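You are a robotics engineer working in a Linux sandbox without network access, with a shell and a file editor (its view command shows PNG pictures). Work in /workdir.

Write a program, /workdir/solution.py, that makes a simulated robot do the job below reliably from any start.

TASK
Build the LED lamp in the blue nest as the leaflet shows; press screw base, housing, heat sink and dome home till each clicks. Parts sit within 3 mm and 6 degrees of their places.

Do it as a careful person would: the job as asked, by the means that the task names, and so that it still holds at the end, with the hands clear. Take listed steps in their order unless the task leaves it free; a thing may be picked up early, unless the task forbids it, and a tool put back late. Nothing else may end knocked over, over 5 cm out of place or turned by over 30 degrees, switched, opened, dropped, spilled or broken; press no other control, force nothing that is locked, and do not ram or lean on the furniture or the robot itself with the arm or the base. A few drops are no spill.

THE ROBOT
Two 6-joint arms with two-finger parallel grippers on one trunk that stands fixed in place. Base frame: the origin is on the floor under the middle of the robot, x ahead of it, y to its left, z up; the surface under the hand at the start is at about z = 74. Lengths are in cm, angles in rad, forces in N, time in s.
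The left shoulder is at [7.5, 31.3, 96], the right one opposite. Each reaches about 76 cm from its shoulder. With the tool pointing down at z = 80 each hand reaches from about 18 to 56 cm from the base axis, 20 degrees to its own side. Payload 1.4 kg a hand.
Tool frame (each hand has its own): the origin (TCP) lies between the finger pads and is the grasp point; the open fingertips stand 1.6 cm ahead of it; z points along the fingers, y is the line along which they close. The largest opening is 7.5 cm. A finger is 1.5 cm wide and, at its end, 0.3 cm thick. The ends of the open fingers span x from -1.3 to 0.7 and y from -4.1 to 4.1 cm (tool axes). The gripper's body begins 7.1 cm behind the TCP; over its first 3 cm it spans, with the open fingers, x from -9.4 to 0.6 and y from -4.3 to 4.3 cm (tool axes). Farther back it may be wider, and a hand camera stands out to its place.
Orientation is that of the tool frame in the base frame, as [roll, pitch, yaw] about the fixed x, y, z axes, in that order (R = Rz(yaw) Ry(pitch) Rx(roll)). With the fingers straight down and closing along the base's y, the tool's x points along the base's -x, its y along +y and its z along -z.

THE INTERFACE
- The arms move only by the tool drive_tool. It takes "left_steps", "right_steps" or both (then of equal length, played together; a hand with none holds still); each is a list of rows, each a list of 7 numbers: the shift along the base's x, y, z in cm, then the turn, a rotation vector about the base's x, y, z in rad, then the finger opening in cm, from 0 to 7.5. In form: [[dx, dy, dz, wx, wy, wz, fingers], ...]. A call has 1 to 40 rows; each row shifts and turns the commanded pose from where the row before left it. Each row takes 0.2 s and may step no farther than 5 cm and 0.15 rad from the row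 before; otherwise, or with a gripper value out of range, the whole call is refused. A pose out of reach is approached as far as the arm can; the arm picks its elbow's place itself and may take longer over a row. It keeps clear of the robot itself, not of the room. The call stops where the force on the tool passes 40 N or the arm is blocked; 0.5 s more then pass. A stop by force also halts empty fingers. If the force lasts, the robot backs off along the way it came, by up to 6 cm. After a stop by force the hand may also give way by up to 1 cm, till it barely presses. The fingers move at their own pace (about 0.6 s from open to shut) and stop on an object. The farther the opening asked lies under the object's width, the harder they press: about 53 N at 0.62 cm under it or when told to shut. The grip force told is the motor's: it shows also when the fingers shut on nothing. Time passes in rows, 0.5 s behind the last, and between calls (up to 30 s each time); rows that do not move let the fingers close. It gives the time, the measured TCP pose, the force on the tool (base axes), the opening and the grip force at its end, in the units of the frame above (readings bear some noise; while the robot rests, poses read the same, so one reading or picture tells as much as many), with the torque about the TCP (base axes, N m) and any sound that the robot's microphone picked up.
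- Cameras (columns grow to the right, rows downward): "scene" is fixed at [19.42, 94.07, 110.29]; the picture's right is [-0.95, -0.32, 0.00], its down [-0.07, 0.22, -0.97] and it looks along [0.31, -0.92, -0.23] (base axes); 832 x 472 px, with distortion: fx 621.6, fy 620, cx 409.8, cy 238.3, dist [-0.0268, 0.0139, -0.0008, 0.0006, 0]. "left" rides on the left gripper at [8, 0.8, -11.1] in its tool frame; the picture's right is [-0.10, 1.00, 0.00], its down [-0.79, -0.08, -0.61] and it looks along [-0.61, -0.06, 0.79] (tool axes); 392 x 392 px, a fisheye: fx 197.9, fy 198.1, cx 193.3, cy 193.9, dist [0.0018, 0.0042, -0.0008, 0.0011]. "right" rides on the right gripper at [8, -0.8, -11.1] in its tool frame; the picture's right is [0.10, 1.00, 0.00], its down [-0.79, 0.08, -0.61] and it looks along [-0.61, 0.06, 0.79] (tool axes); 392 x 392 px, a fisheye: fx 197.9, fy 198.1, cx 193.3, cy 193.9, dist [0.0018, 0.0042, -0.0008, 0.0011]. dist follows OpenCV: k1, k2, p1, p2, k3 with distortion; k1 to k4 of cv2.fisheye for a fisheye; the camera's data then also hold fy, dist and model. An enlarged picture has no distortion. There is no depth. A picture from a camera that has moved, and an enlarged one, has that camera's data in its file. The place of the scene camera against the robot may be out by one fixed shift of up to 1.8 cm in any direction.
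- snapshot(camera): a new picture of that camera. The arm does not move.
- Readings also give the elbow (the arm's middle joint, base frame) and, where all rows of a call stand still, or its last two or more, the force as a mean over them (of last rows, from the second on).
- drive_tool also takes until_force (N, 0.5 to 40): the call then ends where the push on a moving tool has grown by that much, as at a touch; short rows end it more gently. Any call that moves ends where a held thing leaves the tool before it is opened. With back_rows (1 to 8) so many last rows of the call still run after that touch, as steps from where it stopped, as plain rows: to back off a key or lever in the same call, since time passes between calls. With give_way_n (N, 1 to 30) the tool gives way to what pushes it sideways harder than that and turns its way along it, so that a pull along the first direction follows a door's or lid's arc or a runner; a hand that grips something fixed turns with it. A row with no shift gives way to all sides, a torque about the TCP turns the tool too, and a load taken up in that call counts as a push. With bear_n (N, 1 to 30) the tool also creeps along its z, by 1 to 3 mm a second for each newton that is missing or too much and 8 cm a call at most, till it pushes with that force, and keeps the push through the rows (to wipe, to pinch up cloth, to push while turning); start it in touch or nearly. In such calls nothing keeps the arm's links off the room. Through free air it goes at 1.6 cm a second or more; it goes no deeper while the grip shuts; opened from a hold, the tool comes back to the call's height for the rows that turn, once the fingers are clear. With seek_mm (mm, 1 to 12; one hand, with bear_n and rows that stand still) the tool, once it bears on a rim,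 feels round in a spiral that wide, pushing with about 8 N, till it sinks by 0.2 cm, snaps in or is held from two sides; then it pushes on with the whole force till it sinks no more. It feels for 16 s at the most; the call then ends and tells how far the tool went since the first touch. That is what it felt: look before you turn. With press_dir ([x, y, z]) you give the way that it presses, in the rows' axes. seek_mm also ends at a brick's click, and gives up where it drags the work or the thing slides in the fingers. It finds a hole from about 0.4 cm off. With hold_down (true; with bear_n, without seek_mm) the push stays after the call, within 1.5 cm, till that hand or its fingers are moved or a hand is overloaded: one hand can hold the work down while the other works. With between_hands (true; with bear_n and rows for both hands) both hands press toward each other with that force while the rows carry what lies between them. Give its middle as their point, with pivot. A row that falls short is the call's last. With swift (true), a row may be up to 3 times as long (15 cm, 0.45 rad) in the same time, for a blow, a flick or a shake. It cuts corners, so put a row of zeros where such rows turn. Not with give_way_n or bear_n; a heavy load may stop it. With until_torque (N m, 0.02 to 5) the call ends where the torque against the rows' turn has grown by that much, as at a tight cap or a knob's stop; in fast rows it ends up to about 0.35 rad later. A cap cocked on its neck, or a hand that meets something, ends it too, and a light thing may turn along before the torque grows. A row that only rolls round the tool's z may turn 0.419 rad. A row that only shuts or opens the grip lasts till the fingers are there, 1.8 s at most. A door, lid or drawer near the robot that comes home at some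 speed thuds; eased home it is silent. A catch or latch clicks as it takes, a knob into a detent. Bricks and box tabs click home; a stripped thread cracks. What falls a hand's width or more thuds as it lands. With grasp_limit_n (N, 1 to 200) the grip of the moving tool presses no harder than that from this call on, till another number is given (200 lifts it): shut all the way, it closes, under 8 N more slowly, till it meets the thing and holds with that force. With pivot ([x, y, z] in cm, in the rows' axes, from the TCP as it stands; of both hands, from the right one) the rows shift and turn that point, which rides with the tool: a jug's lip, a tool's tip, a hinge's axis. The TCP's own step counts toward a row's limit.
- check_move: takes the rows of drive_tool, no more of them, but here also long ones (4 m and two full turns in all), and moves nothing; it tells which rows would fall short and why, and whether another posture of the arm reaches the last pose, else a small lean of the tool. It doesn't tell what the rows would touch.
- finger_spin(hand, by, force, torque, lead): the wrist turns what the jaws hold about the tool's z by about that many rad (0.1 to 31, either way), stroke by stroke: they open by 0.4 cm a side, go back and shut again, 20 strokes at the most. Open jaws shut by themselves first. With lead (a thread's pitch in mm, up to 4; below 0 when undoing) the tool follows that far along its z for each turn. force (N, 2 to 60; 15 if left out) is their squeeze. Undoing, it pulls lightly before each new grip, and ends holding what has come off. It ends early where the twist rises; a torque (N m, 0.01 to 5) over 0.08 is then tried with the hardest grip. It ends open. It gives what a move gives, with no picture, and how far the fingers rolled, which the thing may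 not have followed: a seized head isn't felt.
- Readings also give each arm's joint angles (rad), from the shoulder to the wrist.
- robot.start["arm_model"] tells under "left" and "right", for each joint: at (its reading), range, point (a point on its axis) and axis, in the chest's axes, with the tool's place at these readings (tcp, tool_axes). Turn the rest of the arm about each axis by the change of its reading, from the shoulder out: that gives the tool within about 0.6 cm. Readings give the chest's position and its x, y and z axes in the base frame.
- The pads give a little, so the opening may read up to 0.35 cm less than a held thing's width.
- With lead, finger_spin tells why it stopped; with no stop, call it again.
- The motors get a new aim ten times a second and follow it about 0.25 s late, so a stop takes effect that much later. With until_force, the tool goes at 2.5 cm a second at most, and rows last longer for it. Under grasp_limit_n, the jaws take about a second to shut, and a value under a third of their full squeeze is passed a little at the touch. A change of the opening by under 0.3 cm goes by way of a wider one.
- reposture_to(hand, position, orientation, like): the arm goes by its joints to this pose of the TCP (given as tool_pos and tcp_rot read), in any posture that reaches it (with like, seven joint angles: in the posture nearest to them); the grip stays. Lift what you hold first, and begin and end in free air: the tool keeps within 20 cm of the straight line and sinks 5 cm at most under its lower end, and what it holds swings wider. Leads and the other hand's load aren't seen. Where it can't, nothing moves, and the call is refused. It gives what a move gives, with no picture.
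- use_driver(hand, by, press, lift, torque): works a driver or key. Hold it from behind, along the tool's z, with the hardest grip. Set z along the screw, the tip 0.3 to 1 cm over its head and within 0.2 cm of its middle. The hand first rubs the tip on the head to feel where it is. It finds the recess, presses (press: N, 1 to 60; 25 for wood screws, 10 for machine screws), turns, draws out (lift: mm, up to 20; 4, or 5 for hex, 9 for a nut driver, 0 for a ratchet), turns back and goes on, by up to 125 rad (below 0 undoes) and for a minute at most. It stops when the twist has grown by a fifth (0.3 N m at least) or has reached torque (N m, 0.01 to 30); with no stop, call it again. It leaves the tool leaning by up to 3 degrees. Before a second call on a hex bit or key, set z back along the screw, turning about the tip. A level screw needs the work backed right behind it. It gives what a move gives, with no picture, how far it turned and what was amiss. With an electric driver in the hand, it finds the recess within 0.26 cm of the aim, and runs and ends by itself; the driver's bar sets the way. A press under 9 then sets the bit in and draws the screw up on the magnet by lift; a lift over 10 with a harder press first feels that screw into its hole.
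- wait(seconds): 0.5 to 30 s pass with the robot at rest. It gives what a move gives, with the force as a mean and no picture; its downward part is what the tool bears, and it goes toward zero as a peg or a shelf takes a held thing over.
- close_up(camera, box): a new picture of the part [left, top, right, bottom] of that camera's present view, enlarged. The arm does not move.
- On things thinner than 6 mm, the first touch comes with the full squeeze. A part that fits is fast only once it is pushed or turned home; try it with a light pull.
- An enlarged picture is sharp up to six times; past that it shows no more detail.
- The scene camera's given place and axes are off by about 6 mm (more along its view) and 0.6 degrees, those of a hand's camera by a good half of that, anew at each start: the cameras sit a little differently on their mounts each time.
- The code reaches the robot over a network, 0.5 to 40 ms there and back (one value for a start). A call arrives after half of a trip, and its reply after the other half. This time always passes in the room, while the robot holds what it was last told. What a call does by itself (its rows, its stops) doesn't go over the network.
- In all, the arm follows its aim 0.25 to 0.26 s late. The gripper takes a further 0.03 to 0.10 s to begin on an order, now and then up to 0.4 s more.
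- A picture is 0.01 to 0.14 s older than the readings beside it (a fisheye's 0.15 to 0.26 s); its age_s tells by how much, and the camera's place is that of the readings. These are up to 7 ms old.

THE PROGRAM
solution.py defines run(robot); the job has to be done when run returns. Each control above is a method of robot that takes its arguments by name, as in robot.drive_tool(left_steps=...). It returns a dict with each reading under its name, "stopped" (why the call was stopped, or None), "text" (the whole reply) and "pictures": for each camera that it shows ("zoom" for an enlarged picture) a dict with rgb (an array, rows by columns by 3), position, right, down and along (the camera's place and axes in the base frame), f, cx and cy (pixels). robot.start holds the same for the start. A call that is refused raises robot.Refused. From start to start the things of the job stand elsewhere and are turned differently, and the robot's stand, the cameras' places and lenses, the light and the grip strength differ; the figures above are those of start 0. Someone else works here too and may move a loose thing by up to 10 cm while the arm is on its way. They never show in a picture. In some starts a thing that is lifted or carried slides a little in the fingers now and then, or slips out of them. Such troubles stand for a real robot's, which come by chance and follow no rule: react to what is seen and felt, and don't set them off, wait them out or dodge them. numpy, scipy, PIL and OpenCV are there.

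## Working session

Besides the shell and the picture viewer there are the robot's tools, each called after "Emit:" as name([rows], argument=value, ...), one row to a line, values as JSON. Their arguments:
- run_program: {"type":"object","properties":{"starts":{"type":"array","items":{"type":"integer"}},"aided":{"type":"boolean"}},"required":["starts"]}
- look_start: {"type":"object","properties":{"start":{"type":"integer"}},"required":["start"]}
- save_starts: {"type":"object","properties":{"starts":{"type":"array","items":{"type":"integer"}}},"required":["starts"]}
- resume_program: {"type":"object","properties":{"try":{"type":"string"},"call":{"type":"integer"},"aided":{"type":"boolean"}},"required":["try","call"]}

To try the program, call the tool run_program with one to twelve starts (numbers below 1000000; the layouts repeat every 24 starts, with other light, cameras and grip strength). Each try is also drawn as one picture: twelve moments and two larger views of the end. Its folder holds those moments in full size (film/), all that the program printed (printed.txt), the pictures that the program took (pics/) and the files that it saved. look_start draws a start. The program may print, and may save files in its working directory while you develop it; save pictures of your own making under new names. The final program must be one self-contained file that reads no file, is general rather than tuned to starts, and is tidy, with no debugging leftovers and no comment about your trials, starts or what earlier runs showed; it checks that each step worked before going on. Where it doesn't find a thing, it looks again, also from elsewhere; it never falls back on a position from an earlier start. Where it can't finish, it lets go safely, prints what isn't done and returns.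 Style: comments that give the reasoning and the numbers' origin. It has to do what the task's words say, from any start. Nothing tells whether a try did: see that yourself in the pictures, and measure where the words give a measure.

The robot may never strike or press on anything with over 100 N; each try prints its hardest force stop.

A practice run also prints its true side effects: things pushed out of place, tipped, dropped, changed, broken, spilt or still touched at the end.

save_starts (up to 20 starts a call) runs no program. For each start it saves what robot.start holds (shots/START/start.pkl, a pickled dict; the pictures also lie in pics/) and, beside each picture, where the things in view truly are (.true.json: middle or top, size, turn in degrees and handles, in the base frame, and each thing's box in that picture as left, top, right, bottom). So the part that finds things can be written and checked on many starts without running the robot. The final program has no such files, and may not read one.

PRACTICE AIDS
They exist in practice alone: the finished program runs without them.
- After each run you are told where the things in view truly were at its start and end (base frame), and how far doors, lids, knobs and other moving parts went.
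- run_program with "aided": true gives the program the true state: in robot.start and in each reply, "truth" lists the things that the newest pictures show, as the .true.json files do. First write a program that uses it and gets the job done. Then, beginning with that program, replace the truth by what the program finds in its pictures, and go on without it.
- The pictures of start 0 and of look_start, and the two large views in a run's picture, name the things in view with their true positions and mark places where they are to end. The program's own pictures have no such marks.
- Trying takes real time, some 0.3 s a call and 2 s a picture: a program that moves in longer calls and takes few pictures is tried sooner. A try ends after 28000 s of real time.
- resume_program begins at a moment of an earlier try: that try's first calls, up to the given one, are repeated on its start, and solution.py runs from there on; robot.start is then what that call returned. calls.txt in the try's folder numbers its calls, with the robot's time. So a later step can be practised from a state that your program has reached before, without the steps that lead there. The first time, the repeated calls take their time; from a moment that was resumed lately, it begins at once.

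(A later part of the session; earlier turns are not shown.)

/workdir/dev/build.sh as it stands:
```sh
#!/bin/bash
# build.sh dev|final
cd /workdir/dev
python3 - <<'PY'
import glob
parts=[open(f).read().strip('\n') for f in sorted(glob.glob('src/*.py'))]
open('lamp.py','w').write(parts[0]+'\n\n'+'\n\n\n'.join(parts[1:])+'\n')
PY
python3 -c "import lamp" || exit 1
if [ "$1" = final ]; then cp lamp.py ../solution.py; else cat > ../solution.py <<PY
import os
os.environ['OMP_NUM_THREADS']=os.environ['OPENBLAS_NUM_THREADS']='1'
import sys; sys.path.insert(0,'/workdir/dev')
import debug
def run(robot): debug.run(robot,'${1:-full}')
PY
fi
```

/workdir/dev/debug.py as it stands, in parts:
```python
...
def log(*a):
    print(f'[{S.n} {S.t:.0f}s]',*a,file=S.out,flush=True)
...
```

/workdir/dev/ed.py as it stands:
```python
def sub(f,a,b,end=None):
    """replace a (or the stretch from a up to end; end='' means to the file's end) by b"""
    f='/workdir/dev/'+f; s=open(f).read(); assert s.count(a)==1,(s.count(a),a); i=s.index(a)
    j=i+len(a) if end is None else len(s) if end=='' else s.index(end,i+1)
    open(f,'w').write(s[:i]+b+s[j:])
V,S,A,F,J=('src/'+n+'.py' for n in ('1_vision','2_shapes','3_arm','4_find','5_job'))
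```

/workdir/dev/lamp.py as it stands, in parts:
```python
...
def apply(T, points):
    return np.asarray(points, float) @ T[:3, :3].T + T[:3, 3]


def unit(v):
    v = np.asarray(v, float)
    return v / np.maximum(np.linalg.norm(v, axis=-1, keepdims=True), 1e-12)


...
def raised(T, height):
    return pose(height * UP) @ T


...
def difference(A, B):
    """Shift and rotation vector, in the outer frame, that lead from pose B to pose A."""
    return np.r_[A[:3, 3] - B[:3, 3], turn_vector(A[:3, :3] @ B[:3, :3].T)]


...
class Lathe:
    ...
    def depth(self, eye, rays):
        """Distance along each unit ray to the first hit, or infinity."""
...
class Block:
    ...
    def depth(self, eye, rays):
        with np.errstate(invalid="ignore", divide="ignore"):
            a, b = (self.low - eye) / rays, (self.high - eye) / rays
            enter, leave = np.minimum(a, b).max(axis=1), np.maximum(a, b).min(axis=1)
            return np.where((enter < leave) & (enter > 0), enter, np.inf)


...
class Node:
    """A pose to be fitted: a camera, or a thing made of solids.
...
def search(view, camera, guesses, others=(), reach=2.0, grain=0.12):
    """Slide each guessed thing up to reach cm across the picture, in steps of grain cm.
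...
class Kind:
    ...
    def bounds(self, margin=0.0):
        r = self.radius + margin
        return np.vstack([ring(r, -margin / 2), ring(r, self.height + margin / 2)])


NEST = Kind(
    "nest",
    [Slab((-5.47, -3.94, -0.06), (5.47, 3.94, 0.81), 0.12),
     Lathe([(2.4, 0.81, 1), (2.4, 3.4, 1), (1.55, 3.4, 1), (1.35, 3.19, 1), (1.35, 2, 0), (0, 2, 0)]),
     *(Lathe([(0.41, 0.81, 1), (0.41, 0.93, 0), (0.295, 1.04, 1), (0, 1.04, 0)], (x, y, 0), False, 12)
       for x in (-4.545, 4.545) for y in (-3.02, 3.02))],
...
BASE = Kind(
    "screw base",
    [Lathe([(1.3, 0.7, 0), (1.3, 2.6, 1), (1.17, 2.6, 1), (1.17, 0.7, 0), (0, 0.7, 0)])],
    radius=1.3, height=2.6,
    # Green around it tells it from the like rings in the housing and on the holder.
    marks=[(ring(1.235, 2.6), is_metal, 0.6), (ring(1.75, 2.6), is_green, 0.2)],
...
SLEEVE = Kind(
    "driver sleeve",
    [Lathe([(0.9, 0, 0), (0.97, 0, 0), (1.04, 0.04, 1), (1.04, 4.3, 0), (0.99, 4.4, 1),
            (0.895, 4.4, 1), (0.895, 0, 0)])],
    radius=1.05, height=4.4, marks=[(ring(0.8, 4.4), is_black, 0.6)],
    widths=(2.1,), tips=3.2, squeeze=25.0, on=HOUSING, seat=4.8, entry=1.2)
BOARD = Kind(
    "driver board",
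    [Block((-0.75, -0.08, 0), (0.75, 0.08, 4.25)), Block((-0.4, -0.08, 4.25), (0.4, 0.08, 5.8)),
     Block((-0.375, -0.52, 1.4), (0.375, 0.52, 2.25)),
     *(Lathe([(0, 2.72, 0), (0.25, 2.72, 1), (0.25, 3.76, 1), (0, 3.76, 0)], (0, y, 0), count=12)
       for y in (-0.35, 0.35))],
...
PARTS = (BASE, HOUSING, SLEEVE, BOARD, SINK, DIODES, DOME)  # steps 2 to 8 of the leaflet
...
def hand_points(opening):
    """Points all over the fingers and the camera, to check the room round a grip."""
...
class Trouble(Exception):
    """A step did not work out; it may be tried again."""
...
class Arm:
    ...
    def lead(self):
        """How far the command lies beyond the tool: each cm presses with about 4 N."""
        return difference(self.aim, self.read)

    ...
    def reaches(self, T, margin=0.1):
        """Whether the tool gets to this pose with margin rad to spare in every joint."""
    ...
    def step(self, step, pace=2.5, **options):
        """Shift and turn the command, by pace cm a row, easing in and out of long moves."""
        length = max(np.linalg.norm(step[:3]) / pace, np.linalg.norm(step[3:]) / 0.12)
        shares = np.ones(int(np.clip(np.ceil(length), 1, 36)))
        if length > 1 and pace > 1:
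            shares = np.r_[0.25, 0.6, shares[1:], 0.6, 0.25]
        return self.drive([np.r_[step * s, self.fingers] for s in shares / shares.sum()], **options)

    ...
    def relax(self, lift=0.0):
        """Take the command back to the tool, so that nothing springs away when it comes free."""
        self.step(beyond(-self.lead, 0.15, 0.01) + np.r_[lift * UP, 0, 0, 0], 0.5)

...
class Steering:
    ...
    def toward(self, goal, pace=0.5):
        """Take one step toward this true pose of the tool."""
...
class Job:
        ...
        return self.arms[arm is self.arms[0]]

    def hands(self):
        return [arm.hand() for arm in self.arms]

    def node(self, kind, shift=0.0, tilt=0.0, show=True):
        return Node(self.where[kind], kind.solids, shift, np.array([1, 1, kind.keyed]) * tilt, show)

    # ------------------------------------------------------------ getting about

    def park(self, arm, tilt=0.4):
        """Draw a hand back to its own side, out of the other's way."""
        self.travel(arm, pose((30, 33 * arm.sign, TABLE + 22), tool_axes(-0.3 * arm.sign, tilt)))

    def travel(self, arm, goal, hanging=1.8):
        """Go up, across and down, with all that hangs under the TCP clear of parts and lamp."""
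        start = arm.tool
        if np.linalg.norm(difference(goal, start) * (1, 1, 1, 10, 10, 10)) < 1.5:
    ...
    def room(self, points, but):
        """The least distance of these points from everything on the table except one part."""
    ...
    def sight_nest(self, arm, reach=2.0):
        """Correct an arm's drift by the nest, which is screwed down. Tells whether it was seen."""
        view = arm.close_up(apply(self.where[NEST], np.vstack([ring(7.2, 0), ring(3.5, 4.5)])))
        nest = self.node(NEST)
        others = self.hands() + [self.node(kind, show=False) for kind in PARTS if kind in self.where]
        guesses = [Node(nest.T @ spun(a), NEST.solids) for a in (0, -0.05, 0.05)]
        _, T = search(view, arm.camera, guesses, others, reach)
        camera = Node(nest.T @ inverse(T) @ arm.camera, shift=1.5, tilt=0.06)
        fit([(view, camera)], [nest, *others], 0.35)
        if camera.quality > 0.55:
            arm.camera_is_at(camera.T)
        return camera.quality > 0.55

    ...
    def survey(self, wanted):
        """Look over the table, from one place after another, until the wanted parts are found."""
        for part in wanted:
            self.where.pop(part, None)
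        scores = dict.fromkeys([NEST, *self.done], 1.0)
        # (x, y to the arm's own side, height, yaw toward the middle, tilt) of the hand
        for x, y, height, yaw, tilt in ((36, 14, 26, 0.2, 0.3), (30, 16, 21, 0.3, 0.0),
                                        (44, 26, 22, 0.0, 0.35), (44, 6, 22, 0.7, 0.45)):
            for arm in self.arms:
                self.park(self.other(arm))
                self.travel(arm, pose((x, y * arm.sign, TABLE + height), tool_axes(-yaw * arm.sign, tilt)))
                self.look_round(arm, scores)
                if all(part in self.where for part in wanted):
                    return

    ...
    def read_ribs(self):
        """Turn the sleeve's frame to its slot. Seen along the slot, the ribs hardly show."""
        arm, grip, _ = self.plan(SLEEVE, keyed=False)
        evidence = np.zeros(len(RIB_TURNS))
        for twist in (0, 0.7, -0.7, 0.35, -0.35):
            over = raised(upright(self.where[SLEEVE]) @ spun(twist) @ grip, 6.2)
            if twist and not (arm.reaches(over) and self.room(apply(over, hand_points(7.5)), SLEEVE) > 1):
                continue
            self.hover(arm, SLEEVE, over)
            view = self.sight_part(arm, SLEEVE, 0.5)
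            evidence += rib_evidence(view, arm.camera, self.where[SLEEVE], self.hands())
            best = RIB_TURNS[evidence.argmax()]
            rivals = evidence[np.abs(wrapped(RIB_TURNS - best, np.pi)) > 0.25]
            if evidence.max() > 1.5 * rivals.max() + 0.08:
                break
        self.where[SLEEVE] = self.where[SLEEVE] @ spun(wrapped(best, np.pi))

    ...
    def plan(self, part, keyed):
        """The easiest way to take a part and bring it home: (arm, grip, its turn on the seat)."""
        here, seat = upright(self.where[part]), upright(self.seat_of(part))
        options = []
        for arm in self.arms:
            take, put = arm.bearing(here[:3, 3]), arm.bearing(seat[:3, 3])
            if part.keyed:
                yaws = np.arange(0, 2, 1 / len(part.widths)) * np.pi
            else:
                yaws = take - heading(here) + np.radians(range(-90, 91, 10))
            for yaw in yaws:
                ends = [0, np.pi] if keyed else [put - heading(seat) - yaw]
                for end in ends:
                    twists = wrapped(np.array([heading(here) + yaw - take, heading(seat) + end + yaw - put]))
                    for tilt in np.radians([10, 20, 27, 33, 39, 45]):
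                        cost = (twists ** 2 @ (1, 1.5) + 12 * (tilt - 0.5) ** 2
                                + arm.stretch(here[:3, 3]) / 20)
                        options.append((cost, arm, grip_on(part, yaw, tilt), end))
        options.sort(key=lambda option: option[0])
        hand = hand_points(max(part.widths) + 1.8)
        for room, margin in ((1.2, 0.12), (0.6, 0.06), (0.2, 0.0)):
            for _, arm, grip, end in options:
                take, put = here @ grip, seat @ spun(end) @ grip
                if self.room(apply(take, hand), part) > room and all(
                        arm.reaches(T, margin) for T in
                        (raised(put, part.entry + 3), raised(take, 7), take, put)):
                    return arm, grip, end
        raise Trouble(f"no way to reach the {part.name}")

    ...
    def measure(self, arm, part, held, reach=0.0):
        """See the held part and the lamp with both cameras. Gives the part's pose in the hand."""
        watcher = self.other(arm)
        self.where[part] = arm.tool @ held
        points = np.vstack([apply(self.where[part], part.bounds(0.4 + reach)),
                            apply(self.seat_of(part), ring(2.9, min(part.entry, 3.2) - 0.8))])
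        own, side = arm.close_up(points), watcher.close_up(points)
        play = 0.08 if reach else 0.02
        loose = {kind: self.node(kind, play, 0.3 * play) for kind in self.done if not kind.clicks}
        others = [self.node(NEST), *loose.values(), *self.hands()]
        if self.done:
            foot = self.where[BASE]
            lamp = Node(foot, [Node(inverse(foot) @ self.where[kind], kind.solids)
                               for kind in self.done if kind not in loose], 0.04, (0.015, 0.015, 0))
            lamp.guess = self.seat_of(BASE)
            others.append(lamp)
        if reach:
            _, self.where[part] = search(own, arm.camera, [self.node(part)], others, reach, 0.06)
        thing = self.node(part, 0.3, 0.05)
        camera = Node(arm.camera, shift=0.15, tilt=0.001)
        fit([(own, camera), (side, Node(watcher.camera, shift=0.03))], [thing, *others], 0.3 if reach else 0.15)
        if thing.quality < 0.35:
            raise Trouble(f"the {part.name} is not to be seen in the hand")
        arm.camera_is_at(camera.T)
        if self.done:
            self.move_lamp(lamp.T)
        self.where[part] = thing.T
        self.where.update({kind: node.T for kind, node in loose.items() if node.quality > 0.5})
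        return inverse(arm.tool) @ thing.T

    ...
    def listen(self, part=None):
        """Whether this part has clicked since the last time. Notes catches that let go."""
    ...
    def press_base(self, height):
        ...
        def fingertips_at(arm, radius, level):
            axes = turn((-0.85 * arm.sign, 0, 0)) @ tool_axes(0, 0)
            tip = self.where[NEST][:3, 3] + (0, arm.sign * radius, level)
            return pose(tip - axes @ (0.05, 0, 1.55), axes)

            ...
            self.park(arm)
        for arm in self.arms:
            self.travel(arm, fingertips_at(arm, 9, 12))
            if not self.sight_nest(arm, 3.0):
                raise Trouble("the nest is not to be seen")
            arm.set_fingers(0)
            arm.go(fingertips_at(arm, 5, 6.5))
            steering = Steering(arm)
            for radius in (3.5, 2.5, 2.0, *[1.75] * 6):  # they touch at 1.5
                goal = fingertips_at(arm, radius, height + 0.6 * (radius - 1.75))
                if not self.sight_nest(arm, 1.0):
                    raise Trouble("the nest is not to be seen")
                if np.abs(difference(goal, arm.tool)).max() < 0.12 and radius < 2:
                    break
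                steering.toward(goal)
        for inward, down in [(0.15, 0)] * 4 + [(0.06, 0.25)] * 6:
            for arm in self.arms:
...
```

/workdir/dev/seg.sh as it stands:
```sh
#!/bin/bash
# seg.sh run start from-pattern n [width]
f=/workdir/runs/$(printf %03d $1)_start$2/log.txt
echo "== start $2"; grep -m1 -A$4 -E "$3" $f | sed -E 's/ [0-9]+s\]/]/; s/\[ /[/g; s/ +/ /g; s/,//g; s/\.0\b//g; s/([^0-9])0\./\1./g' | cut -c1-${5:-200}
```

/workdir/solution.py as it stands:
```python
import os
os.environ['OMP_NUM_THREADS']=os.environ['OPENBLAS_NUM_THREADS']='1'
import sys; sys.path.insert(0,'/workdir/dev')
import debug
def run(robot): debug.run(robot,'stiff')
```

```bash
cd /workdir/dev; python3 - <<'E'
from ed import *
sub(J,'''            for radius in (3.5, 2.5, 2.0, *[1.75] * 6):  # they touch at 1.5''','''            for radius in (3.5, 2.5, 2.0, 1.75, *[1.6] * 6):  # they touch at 1.5
                goal = fingertips_at(arm, radius, height + 0.5 * (radius - 1.6))
                if not self.sight_nest(arm, 1.0):
                    raise Trouble("the nest is not to be seen")
                if radius == 1.6 and np.abs(difference(goal, arm.tool)).max() < 0.12:
                    break
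                steering.toward(goal)
        for attempt in range(16):
            slack = [arm for arm in self.arms if -arm.sign * arm.lead[1] < 0.9]  # under 3 N, they slide
            for arm in slack or self.arms:
                arm.step(np.array([0, -0.2 * arm.sign, 0, 0, 0, 0] if slack else [0, 0, -0.25, 0, 0, 0]))
            if self.listen(BASE) or all(arm.lead[2] < -1.2 for arm in self.arms):
                break
''',end='''        for arm in self.arms:
            arm.relax()''')
sub(J,"camera = Node(arm.camera, shift=0.15, tilt=0.001)","camera = Node(arm.camera, shift=0.15, tilt=0.005)")
sub(J,'''        if thing.quality < 0.35:''','''        hidden = thing.seen < 40  # deep in the lamp; then it is taken to go with the hand
        if thing.quality < 0.45 and not hidden:''')
sub(J,'''        self.where[part] = thing.T
        self.where.update({kind: node.T for kind, node in loose.items() if node.quality > 0.5})
        return inverse(arm.tool) @ thing.T''','''        self.where[part] = arm.tool @ held if hidden else thing.T
        self.where.update({kind: node.T for kind, node in loose.items() if node.quality > 0.5})
        return inverse(arm.tool) @ self.where[part]''')
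sub(J,'''    # ------------------------------------------------------------ getting about
''','''    def scenery(self, but):
        """All other things, as far as they may hide one."""
        return [self.node(kind, show=False) for kind in (NEST, *PARTS) if kind in self.where and kind is not but]

    def in_sight(self, part, eye):
        """Whether a part, with 1 cm round it, can be seen from there."""
        sight = apply(self.where[part], part.bounds(1.0)) - eye
        far = np.linalg.norm(sight, axis=1)
        hidden = np.any([thing.depth(eye, unit(sight)) < far - 2 for thing in self.scenery(part)], axis=0)
        return hidden.mean() < 0.2

    # ------------------------------------------------------------ getting about
''')
sub(J,"others = self.hands() + [self.node(kind, show=False) for kind in PARTS if kind in self.where]","others = self.hands() + self.scenery(NEST)")
sub(J,'''        others = self.hands()
        if part is BOARD:''','''        others = self.hands() + self.scenery(part)
        if part is BOARD:''')
sub(J,'''                if self.room(apply(take, hand), part) > room and all(
                        arm.reaches(T, margin) for T in
                        (raised(put, part.entry + 3), raised(take, 7), take, put)):''','''                if (self.room(apply(take, hand), part) > room
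                        and all(self.in_sight(part, (raised(take, h) @ arm.mount)[:3, 3]) for h in (0, 4))
                        and all(arm.reaches(T, margin)
                                for T in (raised(put, part.entry + 3), raised(take, 7), take, put))):''')
sub(J,'''            if twist and not (arm.reaches(over) and self.room(apply(over, hand_points(7.5)), SLEEVE) > 1):''','''            if twist and not (arm.reaches(over) and self.in_sight(SLEEVE, (over @ arm.mount)[:3, 3])
                              and self.room(apply(over, hand_points(7.5)), SLEEVE) > 1):''')
E
./build.sh full; cat > summ.py <<'E'
"""summ.py RUN [starts]: one line a start"""
import sys,glob,re,numpy as np
def vec(s): return np.array([float(x) for x in re.findall(r'-?\d+\.?\d*',s)])
for d in sorted(glob.glob(f'/workdir/runs/{int(sys.argv[1]):03d}_*'),key=lambda d:int(d.split('start')[1])):
    if len(sys.argv)>2 and d.split('start')[1] not in sys.argv[2:]: continue
    out=[];ns=nm=nr=0;held=[];L=0;last=''
    for l in open(d+'/log.txt'):
        c=l.split()[0][1:] if l.strip() else ''
        if '] sight ' in l: ns+=1
        if '] ROUND' in l: nr+=1
        if '] TOOK' in l: held.append([]); on=True
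        if '] RELEASE' in l: on=False
        if '] meas' in l:
            nm+=1; L=max(L,float(re.search(r' L([\d.]+)',l)[1]) if out else 0)
            if on: held[-1].append(vec(re.search(r'held \[(.*?)\]',l)[1]))
        if 'pop' in l: last+='P'
        if 'REPLY' in l and ' None ' not in l: out.append(f'<{c} STOP>')
        if '] INSPECT' in l:
            m=re.search(r'INSPECT (\w+) (\w+) (\w+) off\[(.*?)\] rot\[(.*?)\]',l); o=vec(m[4]); r=vec(m[5])
            j=max([np.linalg.norm(np.diff(h,axis=0),axis=1).max() for h in held if len(h)>1]+[0])
            out.append(f"{(m[1] if m[1]=='diode' else m[2])[:3]}{'' if m[3]=='True' else '!'+c} {ns}{'x%d'%nr if nr>1 else ''}/{nm}{last}"+(f' off{np.linalg.norm(o):.2f}' if np.linalg.norm(o)>.1 else '')+(f' rot{np.linalg.norm(r):.0f}' if np.linalg.norm(r)>2.5 else '')+(f' jump{j:.2f}' if j>.25 else '')+(f' L{L:.0f}' if L>2.5 else ''))
            ns=nm=nr=0;held=[];L=0;last=''
        if '] PRESSED' in l: out.append('press'+('' if '[]' in l else '!'))
        if '] TROUBLE' in l: out.append(f'<{c} T>')
    print(d.split('start')[1],'; '.join(out))
E
python3 summ.py 20; grep -h "INSPECT d" ../runs/020_start2[78]/log.txt | cut -c1-200;  ./seg.sh 20 27 "PICKED diode" 22
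```

```text
24 bas 6/7; hou 7/6P; <115 T>; <146 T>; <192 T>
25 bas 5/10; hou 6/8P; sle 9/12; boa 6/14 off0.12; sin 7/19; dio 7/7; dom 6/10 off0.14; press
26 bas 7/10; hou 10/11P; sle 8/10; <292 T>
27 bas 5/8; hou 5/12P; sle 8/11 off0.11; boa 15x2/15 jump0.26; sin 7/11 off0.11; dio 6/12; dom 6/8 off0.14; press
28 <17 T>; bas 5/10; hou 7/8P; sle 14/10 L3; boa 8/19 jump0.29; sin 8/10; dio 5/8; <417 T>; <433 T>; <450 T>; press!; press!; press!
[191 168s] INSPECT driver sleeve True off[-0.07  0.04  0.07] rot[1.22 0.30 0.48] [-0.08  0.06  4.91] lean[ 0.37 -1.22] yaw0.5 TRUE [46.0, -5.0] z78.8 tilt0 yaw91.0
[284 252s] INSPECT driver board True off[ 0.03  0.06 -0.03] rot[ 0.76 -0.00  0.90] [0.03 0.08 4.79] lean[-0.14 -0.81] yaw-178.6 TRUE [46.0, -5.0] z78.8 tilt0 yaw101.0
[412 371s] INSPECT diode board True off[-0.06 -0.08  0.00] rot[-0.09  0.12  1.44] [0.18 0.14 9.46] lean[0.55 0.07] yaw-176.6 TRUE [46.1, -5.1] z83.5 tilt0 yaw-87.0
[464 426s] INSPECT diffuser dome True off[0.02 0.02 0.14] rot[ 2.05 -1.25 -0.02] [0.04 0.09 9.08] lean[-1.02 -1.52] yaw115.7 TRUE [46.0, -5.0] z82.9 tilt0 yaw-159.0
[211 201s] INSPECT driver sleeve True off[-0.03 -0.06  0.03] rot[-0.21  0.37 -0.36] [-0.03 -0.07  4.86] lean[0.55 0.42] yaw179.6 TRUE [50.9, 10.0] z78.8 tilt0 yaw-91.0
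[301 286s] INSPECT driver board True off[ 0.00  0.05 -0.04] rot[ 0.96 -0.17 -2.23] [ 0.03 -0.05  4.78] lean[0.17 0.96] yaw177.4 TRUE [50.9, 10.0] z78.8 tilt0 yaw99.0
[413 398s] INSPECT diode board True off[0.04 0.02 0.05] rot[-0.02 -0.60  0.59] [-0.10 -0.01  9.63] lean[0.15 0.04] yaw178.5 TRUE [51.0, 10.0] z83.6 tilt0 yaw-92.0
== start 27
[366] PICKED diode board 1.53 20.7
[371] sight_nest right True [-1.02 -.27 -.33] [-2.20 -.21 -2.15] f182 .82
[372] sight_nest left True [-.74 -.48 .02] [-2.42 -1.10 .06] f183 .86
[374] meas [.84 -.67] h2.66 rot [-.3 .2 .7] lead [-.36 .04 -.22] F [-1 0 -0] held [.50 .02 1.92] o1.53 L.5 f184 .95 .00 .88 .74 .95 TRUE [46.2 -6.1] z86.3 tilt1 yaw-88
[376] sight_nest left True [-.81 -.55 .03] [-2.59 -1.23 -.15] f185 .88
[378] meas [-.14 -.05] h1.74 rot [-.2 -.5 .4] lead [-.24 .30 .45] F [-6 2 -1] held [.50 .03 1.90] o1.53 L.5 f186 .93 .00 .83 .62 .93 TRUE [45.9 -5] z85.4 tilt1 yaw-88
[381] meas [-.09 .00] h1.50 rot [-.7 0 .5] lead [-.23 .30 .32] F [5 -2 1] held [.51 .03 1.89] o1.53 L.5 f187 .95 .00 .84 .74 .94 TRUE [45.9 -5] z85.1 tilt1 yaw-88
[384] meas [.05 .14] h1.73 rot [-.2 .6 .7] lead [-.35 .22 -.22] F [4 -1 -0] held [.50 .03 1.91] o1.53 L.5 f188 .98 .00 .78 .68 .96 TRUE [46.1 -5] z85.4 tilt0 yaw-88
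[387] meas [.04 .01] h1.73 rot [-.3 .4 .2] lead [-.42 -.04 -.39] F [-0 0 1] held [.50 .03 1.91] o1.53 L.5 f189 .95 .00 .84 .65 .94 TRUE [46 -5] z85.4 tilt0 yaw-88
[390] meas [-.04 -.03] h1.43 rot [-.1 .2 0] lead [-.47 -.03 -.40] F [5 -0 2] held [.50 .02 1.92] o1.53 L.5 f190 .95 .00 .79 .68 .95 TRUE [46 -5] z85.1 tilt0 yaw-88
[393] meas [-.14 -.09] h1.13 rot [.1 -.1 -.2] lead [-.44 .02 -.42] F [-0 1 -0] held [.50 .02 1.91] o1.53 L.5 f191 .95 .00 .83 .62 .94 TRUE [45.8 -5] z84.8 tilt0 yaw-88
[396] meas [-.00 -.03] h1.11 rot [-.1 -.3 -.4] lead [-.40 .24 -.03] F [-3 -0 -1] held [.50 .02 1.89] o1.53 L.3 f192 .90 .00 .74 .54 .94 TRUE [46 -5] z84.7 tilt0 yaw-88
[399] meas [-.13 -.01] h.67 rot [.3 -.4 -0] lead [-.32 .21 .11] F [2 -1 0] held [.50 .02 1.90] o1.53 L.3 f193 .96 .00 .38 .15 .93 TRUE [45.9 -4.9] z84.3 tilt0 yaw-88
[402] meas [-.08 -.16] h.19 rot [-.3 .4 .1] lead [-.23 -.02 -.03] F [0 -0 0] held [.46 .02 1.97] o1.53 L.4 f194 .78 .00 .00 .00 .64 TRUE [45.9 -5] z83.9 tilt0 yaw-88
[405] meas [.12 .02] h.02 rot [.2 .2 -.4] lead [-.44 .22 -.21] F [-7 1 -2] held [.49 .02 1.92] o1.53 L.4 f195 .79 .00 .00 .50 .90 TRUE [46.1 -5.1] z83.7 tilt0 yaw-88
[405] RELEASE diode board
[410] sight_nest left True [-.78 -.56 .01] [-2.56 -1.15 -.17] f196 .84
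[412] meas [.10 .01] h.00 rot [-.1 .1 1.4] lead [-.40 .07 -.05] F [2 -0 0] held [2.05 .49 4.15] o7.50 L.7 f197 .90 .00 .00 .82 .91 TRUE [46.1 -5.1] z83.5 tilt0 yaw-87
[412] INSPECT diode board True off[-.06 -.08 .00] rot[-.09 .12 1.44] [.18 .14 9.46] lean[.55 .07] yaw-176.6 TRUE [46.1 -5.1] z83.5 tilt0 yaw-87
[412] PLAN diffuser dome right yaw 8 tilt 27 endyaw 32
[417] sight difdo:1.00/73.6 True [52.77 -23.42 73.61] lean[-.11 .18] yaw0 tool [52.35 -23.71 82.33] TRUE [53.7 -23.1] z74 tilt0 yaw177 f198
[420] sight difdo:1.00/73.6 True [52.79 -23.41 73.57] lean[-.34 .11] yaw-0 tool [52.13 -23.57 79.29] TRUE [53.7 -23.1] z74 tilt0 yaw177 f199
[422] sight difdo:.98/73.7 True [52.81 -23.51 73.70] lean[-.72 -.06] yaw-0 tool [52.35 -23.57 75.90] TRUE [53.7 -23.1] z74 tilt0 yaw177 f200
```

```bash
cd /workdir; ls; cat solution.py; cat dev/build.sh; wc -l dev/src/*.py dev/debug.py; cat dev/src/0_head.py
```

```text
dev
pics
runs
shots
solution.py
start0
import os
os.environ['OMP_NUM_THREADS']=os.environ['OPENBLAS_NUM_THREADS']='1'
import sys; sys.path.insert(0,'/workdir/dev')
import debug
def run(robot): debug.run(robot,'full')
#!/bin/bash
# build.sh dev|final
cd /workdir/dev
python3 - <<'PY'
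import glob
parts=[open(f).read().strip('\n') for f in sorted(glob.glob('src/*.py'))]
open('lamp.py','w').write(parts[0]+'\n\n'+'\n\n\n'.join(parts[1:])+'\n')
PY
python3 -c "import lamp" || exit 1
if [ "$1" = final ]; then cp lamp.py ../solution.py; else cat > ../solution.py <<PY
import os
os.environ['OMP_NUM_THREADS']=os.environ['OPENBLAS_NUM_THREADS']='1'
import sys; sys.path.insert(0,'/workdir/dev')
import debug
def run(robot): debug.run(robot,'${1:-full}')
PY
fi
   17 dev/src/0_head.py
  406 dev/src/1_vision.py
  173 dev/src/2_shapes.py
  191 dev/src/3_arm.py
  114 dev/src/4_find.py
  561 dev/src/5_job.py
   95 dev/debug.py
 1557 total
"""Builds the LED lamp in the blue nest, in the leaflet's order.

The joint readings are out by millimetres and degrees, while the parts fit with half a
millimetre of play. So every grip and every insertion is steered by sight: the known
shapes of nest and parts are fitted to the edges in close-ups from the hand cameras.
One hand carries a part; the other watches from the side, which gives the depth that
one camera lacks. Lengths are in cm, angles in rad, forces in N.
"""

import time
from dataclasses import dataclass

import cv2
import numpy as np
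from numpy.linalg import inv as inverse
from scipy.spatial import ConvexHull
from scipy.spatial.transform import Rotation
```

```bash
cd /workdir/dev; sed -n 1,420p src/5_job.py
```

```text
# ---------------------------------------------------------------- the job


def grip_on(part, yaw, tilt):
    """The tool's pose in the part's frame: pads on its axis, fingertips at their height."""
    axes = tool_axes(yaw, tilt)
    lowest = min((axes @ (x, 0, 1.55))[2] for x in (-0.5, 0.65))
    return pose(np.r_[-(axes @ PAD)[:2], part.tips - lowest], axes)


def upright(T):
    return pose(T[:3, 3]) @ spun(heading(T))


def holds(arm, part, held):
    # The pads give, so the opening reads up to 0.35 cm under the width.
    return -0.45 < arm.opening - part.width(inverse(held)) < 0.25


class Job:
    def __init__(self, robot):
        readings = dict(robot.start)
        self.sounds = []
        self.arms = [Arm(robot, side, readings, self.sounds) for side in ("left", "right")]
        self.where = {}  # the last seen pose of each kind
        self.done = []
        self.loose = set()  # parts whose catch was heard to let go again

    def other(self, arm):
        return self.arms[arm is self.arms[0]]

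    def hands(self):
        return [arm.hand() for arm in self.arms]

    def node(self, kind, shift=0.0, tilt=0.0, show=True):
        return Node(self.where[kind], kind.solids, shift, np.array([1, 1, kind.keyed]) * tilt, show)

    def scenery(self, but):
        """All other things, as far as they may hide one."""
        return [self.node(kind, show=False) for kind in (NEST, *PARTS) if kind in self.where and kind is not but]

    def in_sight(self, part, eye):
        """Whether a part, with 1 cm round it, can be seen from there."""
        sight = apply(self.where[part], part.bounds(1.0)) - eye
        far = np.linalg.norm(sight, axis=1)
        hidden = np.any([thing.depth(eye, unit(sight)) < far - 2 for thing in self.scenery(part)], axis=0)
        return hidden.mean() < 0.2

    # ------------------------------------------------------------ getting about

    def park(self, arm, tilt=0.4):
        """Draw a hand back to its own side, out of the other's way."""
        self.travel(arm, pose((30, 33 * arm.sign, TABLE + 22), tool_axes(-0.3 * arm.sign, tilt)))

    def travel(self, arm, goal, hanging=1.8):
        """Go up, across and down, with all that hangs under the TCP clear of parts and lamp."""
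        start = arm.tool
        if np.linalg.norm(difference(goal, start) * (1, 1, 1, 10, 10, 10)) < 1.5:
            return
        way = np.linspace(start[:2, 3], goal[:2, 3], 20)
        top = TABLE + ON_HOLDER[BOARD][2, 3] + BOARD.height
        if self.done and np.linalg.norm(way - self.where[NEST][:2, 3], axis=1).min() < 18:
            top = max(top, *(self.where[part][2, 3] + part.height for part in self.done))
        level = top + hanging + 2.0
        if start[2, 3] < level - 0.7:
            arm.go(raised(start, level - start[2, 3]), 1.5)
        if goal[2, 3] < level - 0.7:
            arm.go(raised(goal, level - goal[2, 3]))
        arm.go(goal)

    def room(self, points, but):
        """The least distance of these points from everything on the table except one part."""
        posts = [(self.where[kind][:3, 3], kind.radius, kind.height)
                 for kind in PARTS if kind in self.where and kind is not but]
        posts += [(self.where[NEST][:3, 3], 2.4, NEST.height)]
        posts += [(apply(self.where[NEST], (x, y, 0)), 2.4, 1.0) for x in (-3.5, 0, 3.5) for y in (-2, 2)]
        if HOLDER in self.where:
            posts += [(apply(self.where[HOLDER], (5.4, 0, 0)), 2.0, 2.0)]
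        gaps = [np.maximum(np.linalg.norm(points[:, :2] - foot[:2], axis=1) - radius,
                           points[:, 2] - foot[2] - height).min() for foot, radius, height in posts]
        # The robot's own stand ends at x = 15.3, 12 cm over the table.
        return min(*gaps, np.maximum(points[:, 0] - 16.0, points[:, 2] - TABLE - 13).min())

    # ------------------------------------------------------------ finding things

    def calibrate_mount(self, arm):
        """Find where the camera sits on its hand, from the outline of the open fingers."""
        outline = np.array(FINGER_OUTLINE) + (0, arm.opening / 2, 0)
        sides = [outline, outline * (1, -1, 1)]
        fingers = Node(np.eye(4), [Wire(side) for side in sides])
        for attempt in range(4):
            # Each time the hand looks down more steeply, for another background.
            self.park(arm, tilt=0.4 - 0.15 * attempt)
            view = arm.close_up(apply(arm.tool, np.vstack(sides) * (1, 1.15, 1)))
            guesses = [Node(pose(far * arm.mount[:3, 2]), fingers.solids) for far in np.linspace(-1.4, 1.4, 15)]
            _, T = search(view, arm.mount, guesses, reach=1.2, grain=0.06)
            camera = Node(inverse(T) @ arm.mount, shift=0.4, tilt=0.003)
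            fit([(view, camera)], [fingers], 0.12)
            if camera.quality > 0.85:
                arm.mount = camera.T
                return

    def sight_nest(self, arm, reach=2.0):
        """Correct an arm's drift by the nest, which is screwed down. Tells whether it was seen."""
        view = arm.close_up(apply(self.where[NEST], np.vstack([ring(7.2, 0), ring(3.5, 4.5)])))
        nest = self.node(NEST)
        others = self.hands() + self.scenery(NEST)
        guesses = [Node(nest.T @ spun(a), NEST.solids) for a in (0, -0.05, 0.05)]
        _, T = search(view, arm.camera, guesses, others, reach)
        camera = Node(nest.T @ inverse(T) @ arm.camera, shift=1.5, tilt=0.06)
        fit([(view, camera)], [nest, *others], 0.35)
        if camera.quality > 0.55:
            arm.camera_is_at(camera.T)
        return camera.quality > 0.55

    def find_nest(self, arm, overview):
        """Find the nest by its blue. It stands level on the table, which shows how the camera leans."""
        spots = spots_on_table(overview, arm.camera, self.hands(), is_blue)
        for spot in sorted(spots[:4], key=lambda s: s[0]):  # the leaflet's blue lies farther off
            view = arm.close_up(spot + NEST.bounds(2))
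            guesses = [Node(pose(spot) @ spun(a), NEST.solids) for a in np.radians(range(-180, 0, 5))]
            _, T = search(view, arm.camera, guesses, self.hands(), 2.5, 0.2)
            nest = Node(T, NEST.solids, 4.0, 0.1)
            fit([(view, Node(arm.camera))], [nest, *self.hands()], 0.5)
            if nest.quality < 0.6 or not has_colours(NEST, view, arm.camera, nest.T, self.hands()):
                continue
            if NEST not in self.where:
                eye = arm.tool[:3, 3]
                level = pose(eye, turn(np.cross(nest.T[:3, 2], UP))) @ pose(-eye) @ nest.T
                self.where[NEST] = upright(raised(level, TABLE - level[2, 3]))
            same = min((self.where[NEST] @ spun(a) for a in (0, np.pi)),
                       key=lambda T: abs(wrapped(heading(T) - heading(nest.T))))
            arm.camera_is_at(same @ inverse(nest.T) @ arm.camera)
            return True
        return False

    def identify(self, arm, spot):
        """Which part stands at this spot, as (score, part, pose)."""
        view = arm.close_up(spot + np.vstack([ring(5, 0), ring(4, 5)]))
        results = []
        for part in PARTS:
            if part is not BOARD and part not in self.done:
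                rise = ON_HOLDER[part][2, 3] if part in ON_HOLDER else 0
                turns = np.radians(range(0, 180, 15)) if part.keyed else [0]
                guesses = [pose(spot + rise * UP) @ spun(a) for a in turns]
                score, T = recognise(part, view, arm.camera, guesses, self.hands(), 3.0)
                # A wrong part only fits when it is put too near or too far, off the table.
                results.append((score * (-1.5 < T[2, 3] - TABLE < rise + 1.5), part, T))
        return max(results, key=lambda result: result[0])

    def find_holder(self, arm, spot):
        """Whether the holder lies at this spot. The driver board is too thin to be found without it."""
        view = arm.close_up(spot + ring(14, 1))
        guesses = [pose(spot) @ spun(a) for a in np.radians(range(0, 360, 4))]
        score, T = recognise(HOLDER, view, arm.camera, guesses, self.hands(), 7.0)
        if score > 0.55:
            self.where[HOLDER] = upright(T)
            self.where[BOARD] = upright(T) @ ON_HOLDER[BOARD]
        return score > 0.55

    def look_round(self, arm, scores):
        """Take a closer look at each patch on the table that no known thing explains."""
        overview = arm.snapshot()
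        if not self.find_nest(arm, overview) and NEST not in self.where:
            return
        tried = []
        while len(tried) < 16:
            known = [self.node(kind) for kind in scores if scores[kind] > 0.75]
            spots = spots_on_table(overview, arm.camera, self.hands() + known, lambda rgb: ~is_green(rgb))
            spots = [spot for spot in spots if all(np.linalg.norm(spot - old) > 2.5 for old in tried)]
            if not spots:
                return
            tried.append(spots[0])
            score, part, T = self.identify(arm, spots[0])
            if score > scores.get(part, 0.6):
                scores[part], self.where[part] = score, T
            if (score < 0.6 or part is DIODES) and BOARD not in scores and self.find_holder(arm, spots[0]):
                scores[BOARD] = 1.0
            if BOARD in scores and DIODES in scores:
                scores[HOLDER] = 1.0

    def survey(self, wanted):
        """Look over the table, from one place after another, until the wanted parts are found."""
        for part in wanted:
            self.where.pop(part, None)
        scores = dict.fromkeys([NEST, *self.done], 1.0)
        # (x, y to the arm's own side, height, yaw toward the middle, tilt) of the hand
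        for x, y, height, yaw, tilt in ((36, 14, 26, 0.2, 0.3), (30, 16, 21, 0.3, 0.0),
                                        (44, 26, 22, 0.0, 0.35), (44, 6, 22, 0.7, 0.45)):
            for arm in self.arms:
                self.park(self.other(arm))
                self.travel(arm, pose((x, y * arm.sign, TABLE + height), tool_axes(-yaw * arm.sign, tilt)))
                self.look_round(arm, scores)
                if all(part in self.where for part in wanted):
                    return

    def sight_part(self, arm, part, reach):
        """See where a part stands, from close by. Gives the picture."""
        expected = self.where[part]
        view = arm.close_up(apply(expected, part.bounds(reach)))
        others = self.hands() + self.scenery(part)
        if part is BOARD:
            others.append(Node(expected @ inverse(ON_HOLDER[BOARD]), HOLDER.solids, show=False))
        score, self.where[part] = recognise(part, view, arm.camera, [expected], others, reach)
        if score < 0.45:
            del self.where[part]
            raise Trouble(f"the {part.name} is not where it was seen")
        return view

    def follow(self, arm, part):
        """Sight a part that stands still: what seems its shift is the arm's error."""
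        before = self.where[part]
        self.sight_part(arm, part, 0.8)
        arm.drift[:3] -= (self.where[part] - before)[:3, 3]
        self.where[part] = pose(before[:3, 3], self.where[part][:3, :3])

    def read_ribs(self):
        """Turn the sleeve's frame to its slot. Seen along the slot, the ribs hardly show."""
        arm, grip, _ = self.plan(SLEEVE, keyed=False)
        evidence = np.zeros(len(RIB_TURNS))
        for twist in (0, 0.7, -0.7, 0.35, -0.35):
            over = raised(upright(self.where[SLEEVE]) @ spun(twist) @ grip, 6.2)
            if twist and not (arm.reaches(over) and self.in_sight(SLEEVE, (over @ arm.mount)[:3, 3])
                              and self.room(apply(over, hand_points(7.5)), SLEEVE) > 1):
                continue
            self.hover(arm, SLEEVE, over)
            view = self.sight_part(arm, SLEEVE, 0.5)
            evidence += rib_evidence(view, arm.camera, self.where[SLEEVE], self.hands())
            best = RIB_TURNS[evidence.argmax()]
            rivals = evidence[np.abs(wrapped(RIB_TURNS - best, np.pi)) > 0.25]
            if evidence.max() > 1.5 * rivals.max() + 0.08:
                break
        self.where[SLEEVE] = self.where[SLEEVE] @ spun(wrapped(best, np.pi))

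    # ------------------------------------------------------------ picking

    def seat_of(self, part):
        """Where a part belongs: on the lamp's axis, turned like the thing that it goes into."""
        foot = NEST if part is BASE else BASE
        turned = heading(inverse(self.where[foot]) @ self.where[part.on])
        return self.where[foot] @ pose((part.seat - foot.seat) * UP) @ spun(turned)

    def plan(self, part, keyed):
        """The easiest way to take a part and bring it home: (arm, grip, its turn on the seat)."""
        here, seat = upright(self.where[part]), upright(self.seat_of(part))
        options = []
        for arm in self.arms:
            take, put = arm.bearing(here[:3, 3]), arm.bearing(seat[:3, 3])
            if part.keyed:
                yaws = np.arange(0, 2, 1 / len(part.widths)) * np.pi
            else:
                yaws = take - heading(here) + np.radians(range(-90, 91, 10))
            for yaw in yaws:
                ends = [0, np.pi] if keyed else [put - heading(seat) - yaw]
                for end in ends:
                    twists = wrapped(np.array([heading(here) + yaw - take, heading(seat) + end + yaw - put]))
                    for tilt in np.radians([10, 20, 27, 33, 39, 45]):
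                        cost = (twists ** 2 @ (1, 1.5) + 12 * (tilt - 0.5) ** 2
                                + arm.stretch(here[:3, 3]) / 20)
                        options.append((cost, arm, grip_on(part, yaw, tilt), end))
        options.sort(key=lambda option: option[0])
        hand = hand_points(max(part.widths) + 1.8)
        for room, margin in ((1.2, 0.12), (0.6, 0.06), (0.2, 0.0)):
            for _, arm, grip, end in options:
                take, put = here @ grip, seat @ spun(end) @ grip
                if (self.room(apply(take, hand), part) > room
                        and all(self.in_sight(part, (raised(take, h) @ arm.mount)[:3, 3]) for h in (0, 4))
                        and all(arm.reaches(T, margin)
                                for T in (raised(put, part.entry + 3), raised(take, 7), take, put))):
                    return arm, grip, end
        raise Trouble(f"no way to reach the {part.name}")

    def hover(self, arm, part, over):
        self.park(self.other(arm))
        if arm.opening < 7:
            arm.set_fingers(7.5)
        self.travel(arm, over)
        self.sight_part(arm, part, 3.0)

    def reach_round(self, arm, part, grip, look):
        """Steer the open fingers down round a part; look(arm, part) sees it anew."""
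        steering = Steering(arm)
        error = difference(arm.tool, upright(self.where[part]) @ grip)
        height = part.height - part.tips + 0.7 if error[2] > 1 else 0.0
        for attempt in range(18):
            steering.toward(raised(upright(self.where[part]) @ grip, height), 0.8)
            look(arm, part)
            error = difference(arm.tool, upright(self.where[part]) @ grip)
            aside = np.linalg.norm(error[:2])
            if aside < 0.1 + 0.01 * attempt and abs(error[2]) < 0.1 + 0.005 * attempt:
                return
            if aside < 0.35:
                height = 0.0 if error[2] < 0.7 else 0.35
        raise Trouble(f"the fingers do not come to the {part.name}")

    def take(self, arm, part, grip, look):
        """Shut the fingers on a part, again if they sit badly. Gives its pose in the hand."""
        width = part.width(grip)
        for attempt in range(3):
            arm.set_fingers(width + (1.2 if part is DIODES else 1.6))
            self.reach_round(arm, part, grip, look)
            arm.set_fingers(max(width - 0.7, 0), rows=6, grasp_limit_n=part.squeeze)
            arm.set_fingers(0, rows=1)
            look(arm, part)
            error = difference(arm.tool, upright(self.where[part]) @ grip)
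            held = inverse(arm.tool) @ self.where[part]
            # Fingertips 0.25 cm too low would land on the lamp before the part is home.
            if holds(arm, part, held) and np.linalg.norm(error[:2]) < 0.4 and abs(error[2]) < 0.22 + 0.08 * attempt:
                return held
        raise Trouble(f"the fingers get no good hold of the {part.name}")

    def pick(self, part):
        if part not in self.where:
            self.survey([part])
        if part not in self.where:
            raise Trouble(f"the {part.name} is nowhere to be seen")
        if part is SLEEVE:
            self.read_ribs()
        arm, grip, end = self.plan(part, keyed=part.keyed or part is SLEEVE)
        self.hover(arm, part, raised(upright(self.where[part]) @ grip, part.height - part.tips + 2.5))
        held = self.take(arm, part, grip, self.follow)
        arm.go(raised(arm.tool, 2.5), 0.5)
        self.check_grip(arm, part, held)
        return arm, held, end

    def check_grip(self, arm, part, held):
        if not holds(arm, part, held):
            del self.where[part]
            raise Trouble(f"the {part.name} is not in the fingers")

    # ------------------------------------------------------------ placing

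    def post_watcher(self, watcher, tool, height):
        """Put the free hand where its camera sees the lamp square to the working hand's view."""
        facing = heading(tool) + np.pi
        for angle in np.radians([85, 70, 100, 55]):
            yaw = facing - watcher.sign * angle
            place = np.r_[self.where[NEST][:2, 3] - 14.5 * np.array([np.cos(yaw), np.sin(yaw)]), height]
            T = pose(place, tool_axes(yaw, 0.55))
            if watcher.reaches(T) and self.room(apply(T, hand_points(7.5)), None) > 1.5:
                break
        if watcher.opening < 7:
            watcher.set_fingers(7.5)
        self.travel(watcher, T)
        if not self.sight_nest(watcher, 3.0) and not self.find_nest(watcher, watcher.snapshot()):
            raise Trouble("the nest is not to be seen")

    def move_lamp(self, T):
        """Take note that the lamp's foot is at T: it has a little play in the nest."""
        change = T @ inverse(self.where[BASE])
        for kind in self.done:
            self.where[kind] = change @ self.where[kind]

    def measure(self, arm, part, held, reach=0.0):
        """See the held part and the lamp with both cameras. Gives the part's pose in the hand."""
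        watcher = self.other(arm)
        self.where[part] = arm.tool @ held
        points = np.vstack([apply(self.where[part], part.bounds(0.4 + reach)),
                            apply(self.seat_of(part), ring(2.9, min(part.entry, 3.2) - 0.8))])
        own, side = arm.close_up(points), watcher.close_up(points)
        play = 0.08 if reach else 0.02
        loose = {kind: self.node(kind, play, 0.3 * play) for kind in self.done if not kind.clicks}
        others = [self.node(NEST), *loose.values(), *self.hands()]
        if self.done:
            foot = self.where[BASE]
            lamp = Node(foot, [Node(inverse(foot) @ self.where[kind], kind.solids)
                               for kind in self.done if kind not in loose], 0.04, (0.015, 0.015, 0))
            lamp.guess = self.seat_of(BASE)
            others.append(lamp)
        if reach:
            _, self.where[part] = search(own, arm.camera, [self.node(part)], others, reach, 0.06)
        thing = self.node(part, 0.3, 0.05)
        camera = Node(arm.camera, shift=0.15, tilt=0.005)
        fit([(own, camera), (side, Node(watcher.camera, shift=0.03))], [thing, *others], 0.3 if reach else 0.15)
        hidden = thing.seen < 40  # deep in the lamp; then it is taken to go with the hand
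        if thing.quality < 0.45 and not hidden:
            raise Trouble(f"the {part.name} is not to be seen in the hand")
        arm.camera_is_at(camera.T)
        if self.done:
            self.move_lamp(lamp.T)
        self.where[part] = arm.tool @ held if hidden else thing.T
        self.where.update({kind: node.T for kind, node in loose.items() if node.quality > 0.5})
        return inverse(arm.tool) @ self.where[part]

    def offset(self, part):
        """The part's pose on its seat, without such turns about its axis as do not matter."""
        T = inverse(self.seat_of(part)) @ self.where[part]
        spare = heading(T) - (wrapped(heading(T), np.pi) if part.keyed or part is SLEEVE else 0)
        return T @ spun(-spare)

    def way_in(self, part):
        """Where over its seat a part should be: off the axis while it has a loose thing to enter."""
        if self.offset(part)[2, 3] < part.entry - 0.5:
            return np.zeros(2)
        return apply(inverse(self.seat_of(part)) @ self.where[part.on], part.on.height * UP)[:2]

    def tool_for(self, arm, part, height):
        """The tool's pose that puts the held part square over its seat, at this height."""
        seat = self.seat_of(part)
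        goal = seat @ pose((*self.way_in(part), height)) @ inverse(seat @ self.offset(part)) @ arm.tool
        if self.done and height < part.entry:
            # A hand that followed the lamp as it pushed it would tip it: lead it back instead.
            tip = difference(self.seat_of(BASE), self.where[BASE])[3:]
            tip *= max(1 - 0.01 / (np.linalg.norm(tip) + 1e-9), 0)
            goal = moved(self.where[BASE], np.r_[0, 0, 0, tip]) @ inverse(self.where[BASE]) @ goal
        return goal

    def carry(self, arm, part, held, end):
        """Bring a part over the lamp and the other hand's camera beside it."""
        top = max(self.where[kind][2, 3] + kind.height for kind in [NEST] + self.done)
        seat = upright(self.seat_of(part)) @ spun(end)
        over = raised(seat, top + 2.0 - seat[2, 3]) @ inverse(held)
        self.travel(arm, over, hanging=np.linalg.norm(held[:3, 3]))
        self.check_grip(arm, part, held)
        self.where[part] = arm.tool @ held
        self.post_watcher(self.other(arm), over, max(top + 3, TABLE + 11))
        if not self.sight_nest(arm, 3.0):
            raise Trouble("the nest is not to be seen")
        held = self.measure(arm, part, held, 0.8)
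        Steering(arm).toward(self.tool_for(arm, part, self.offset(part)[2, 3] - 0.3))
```

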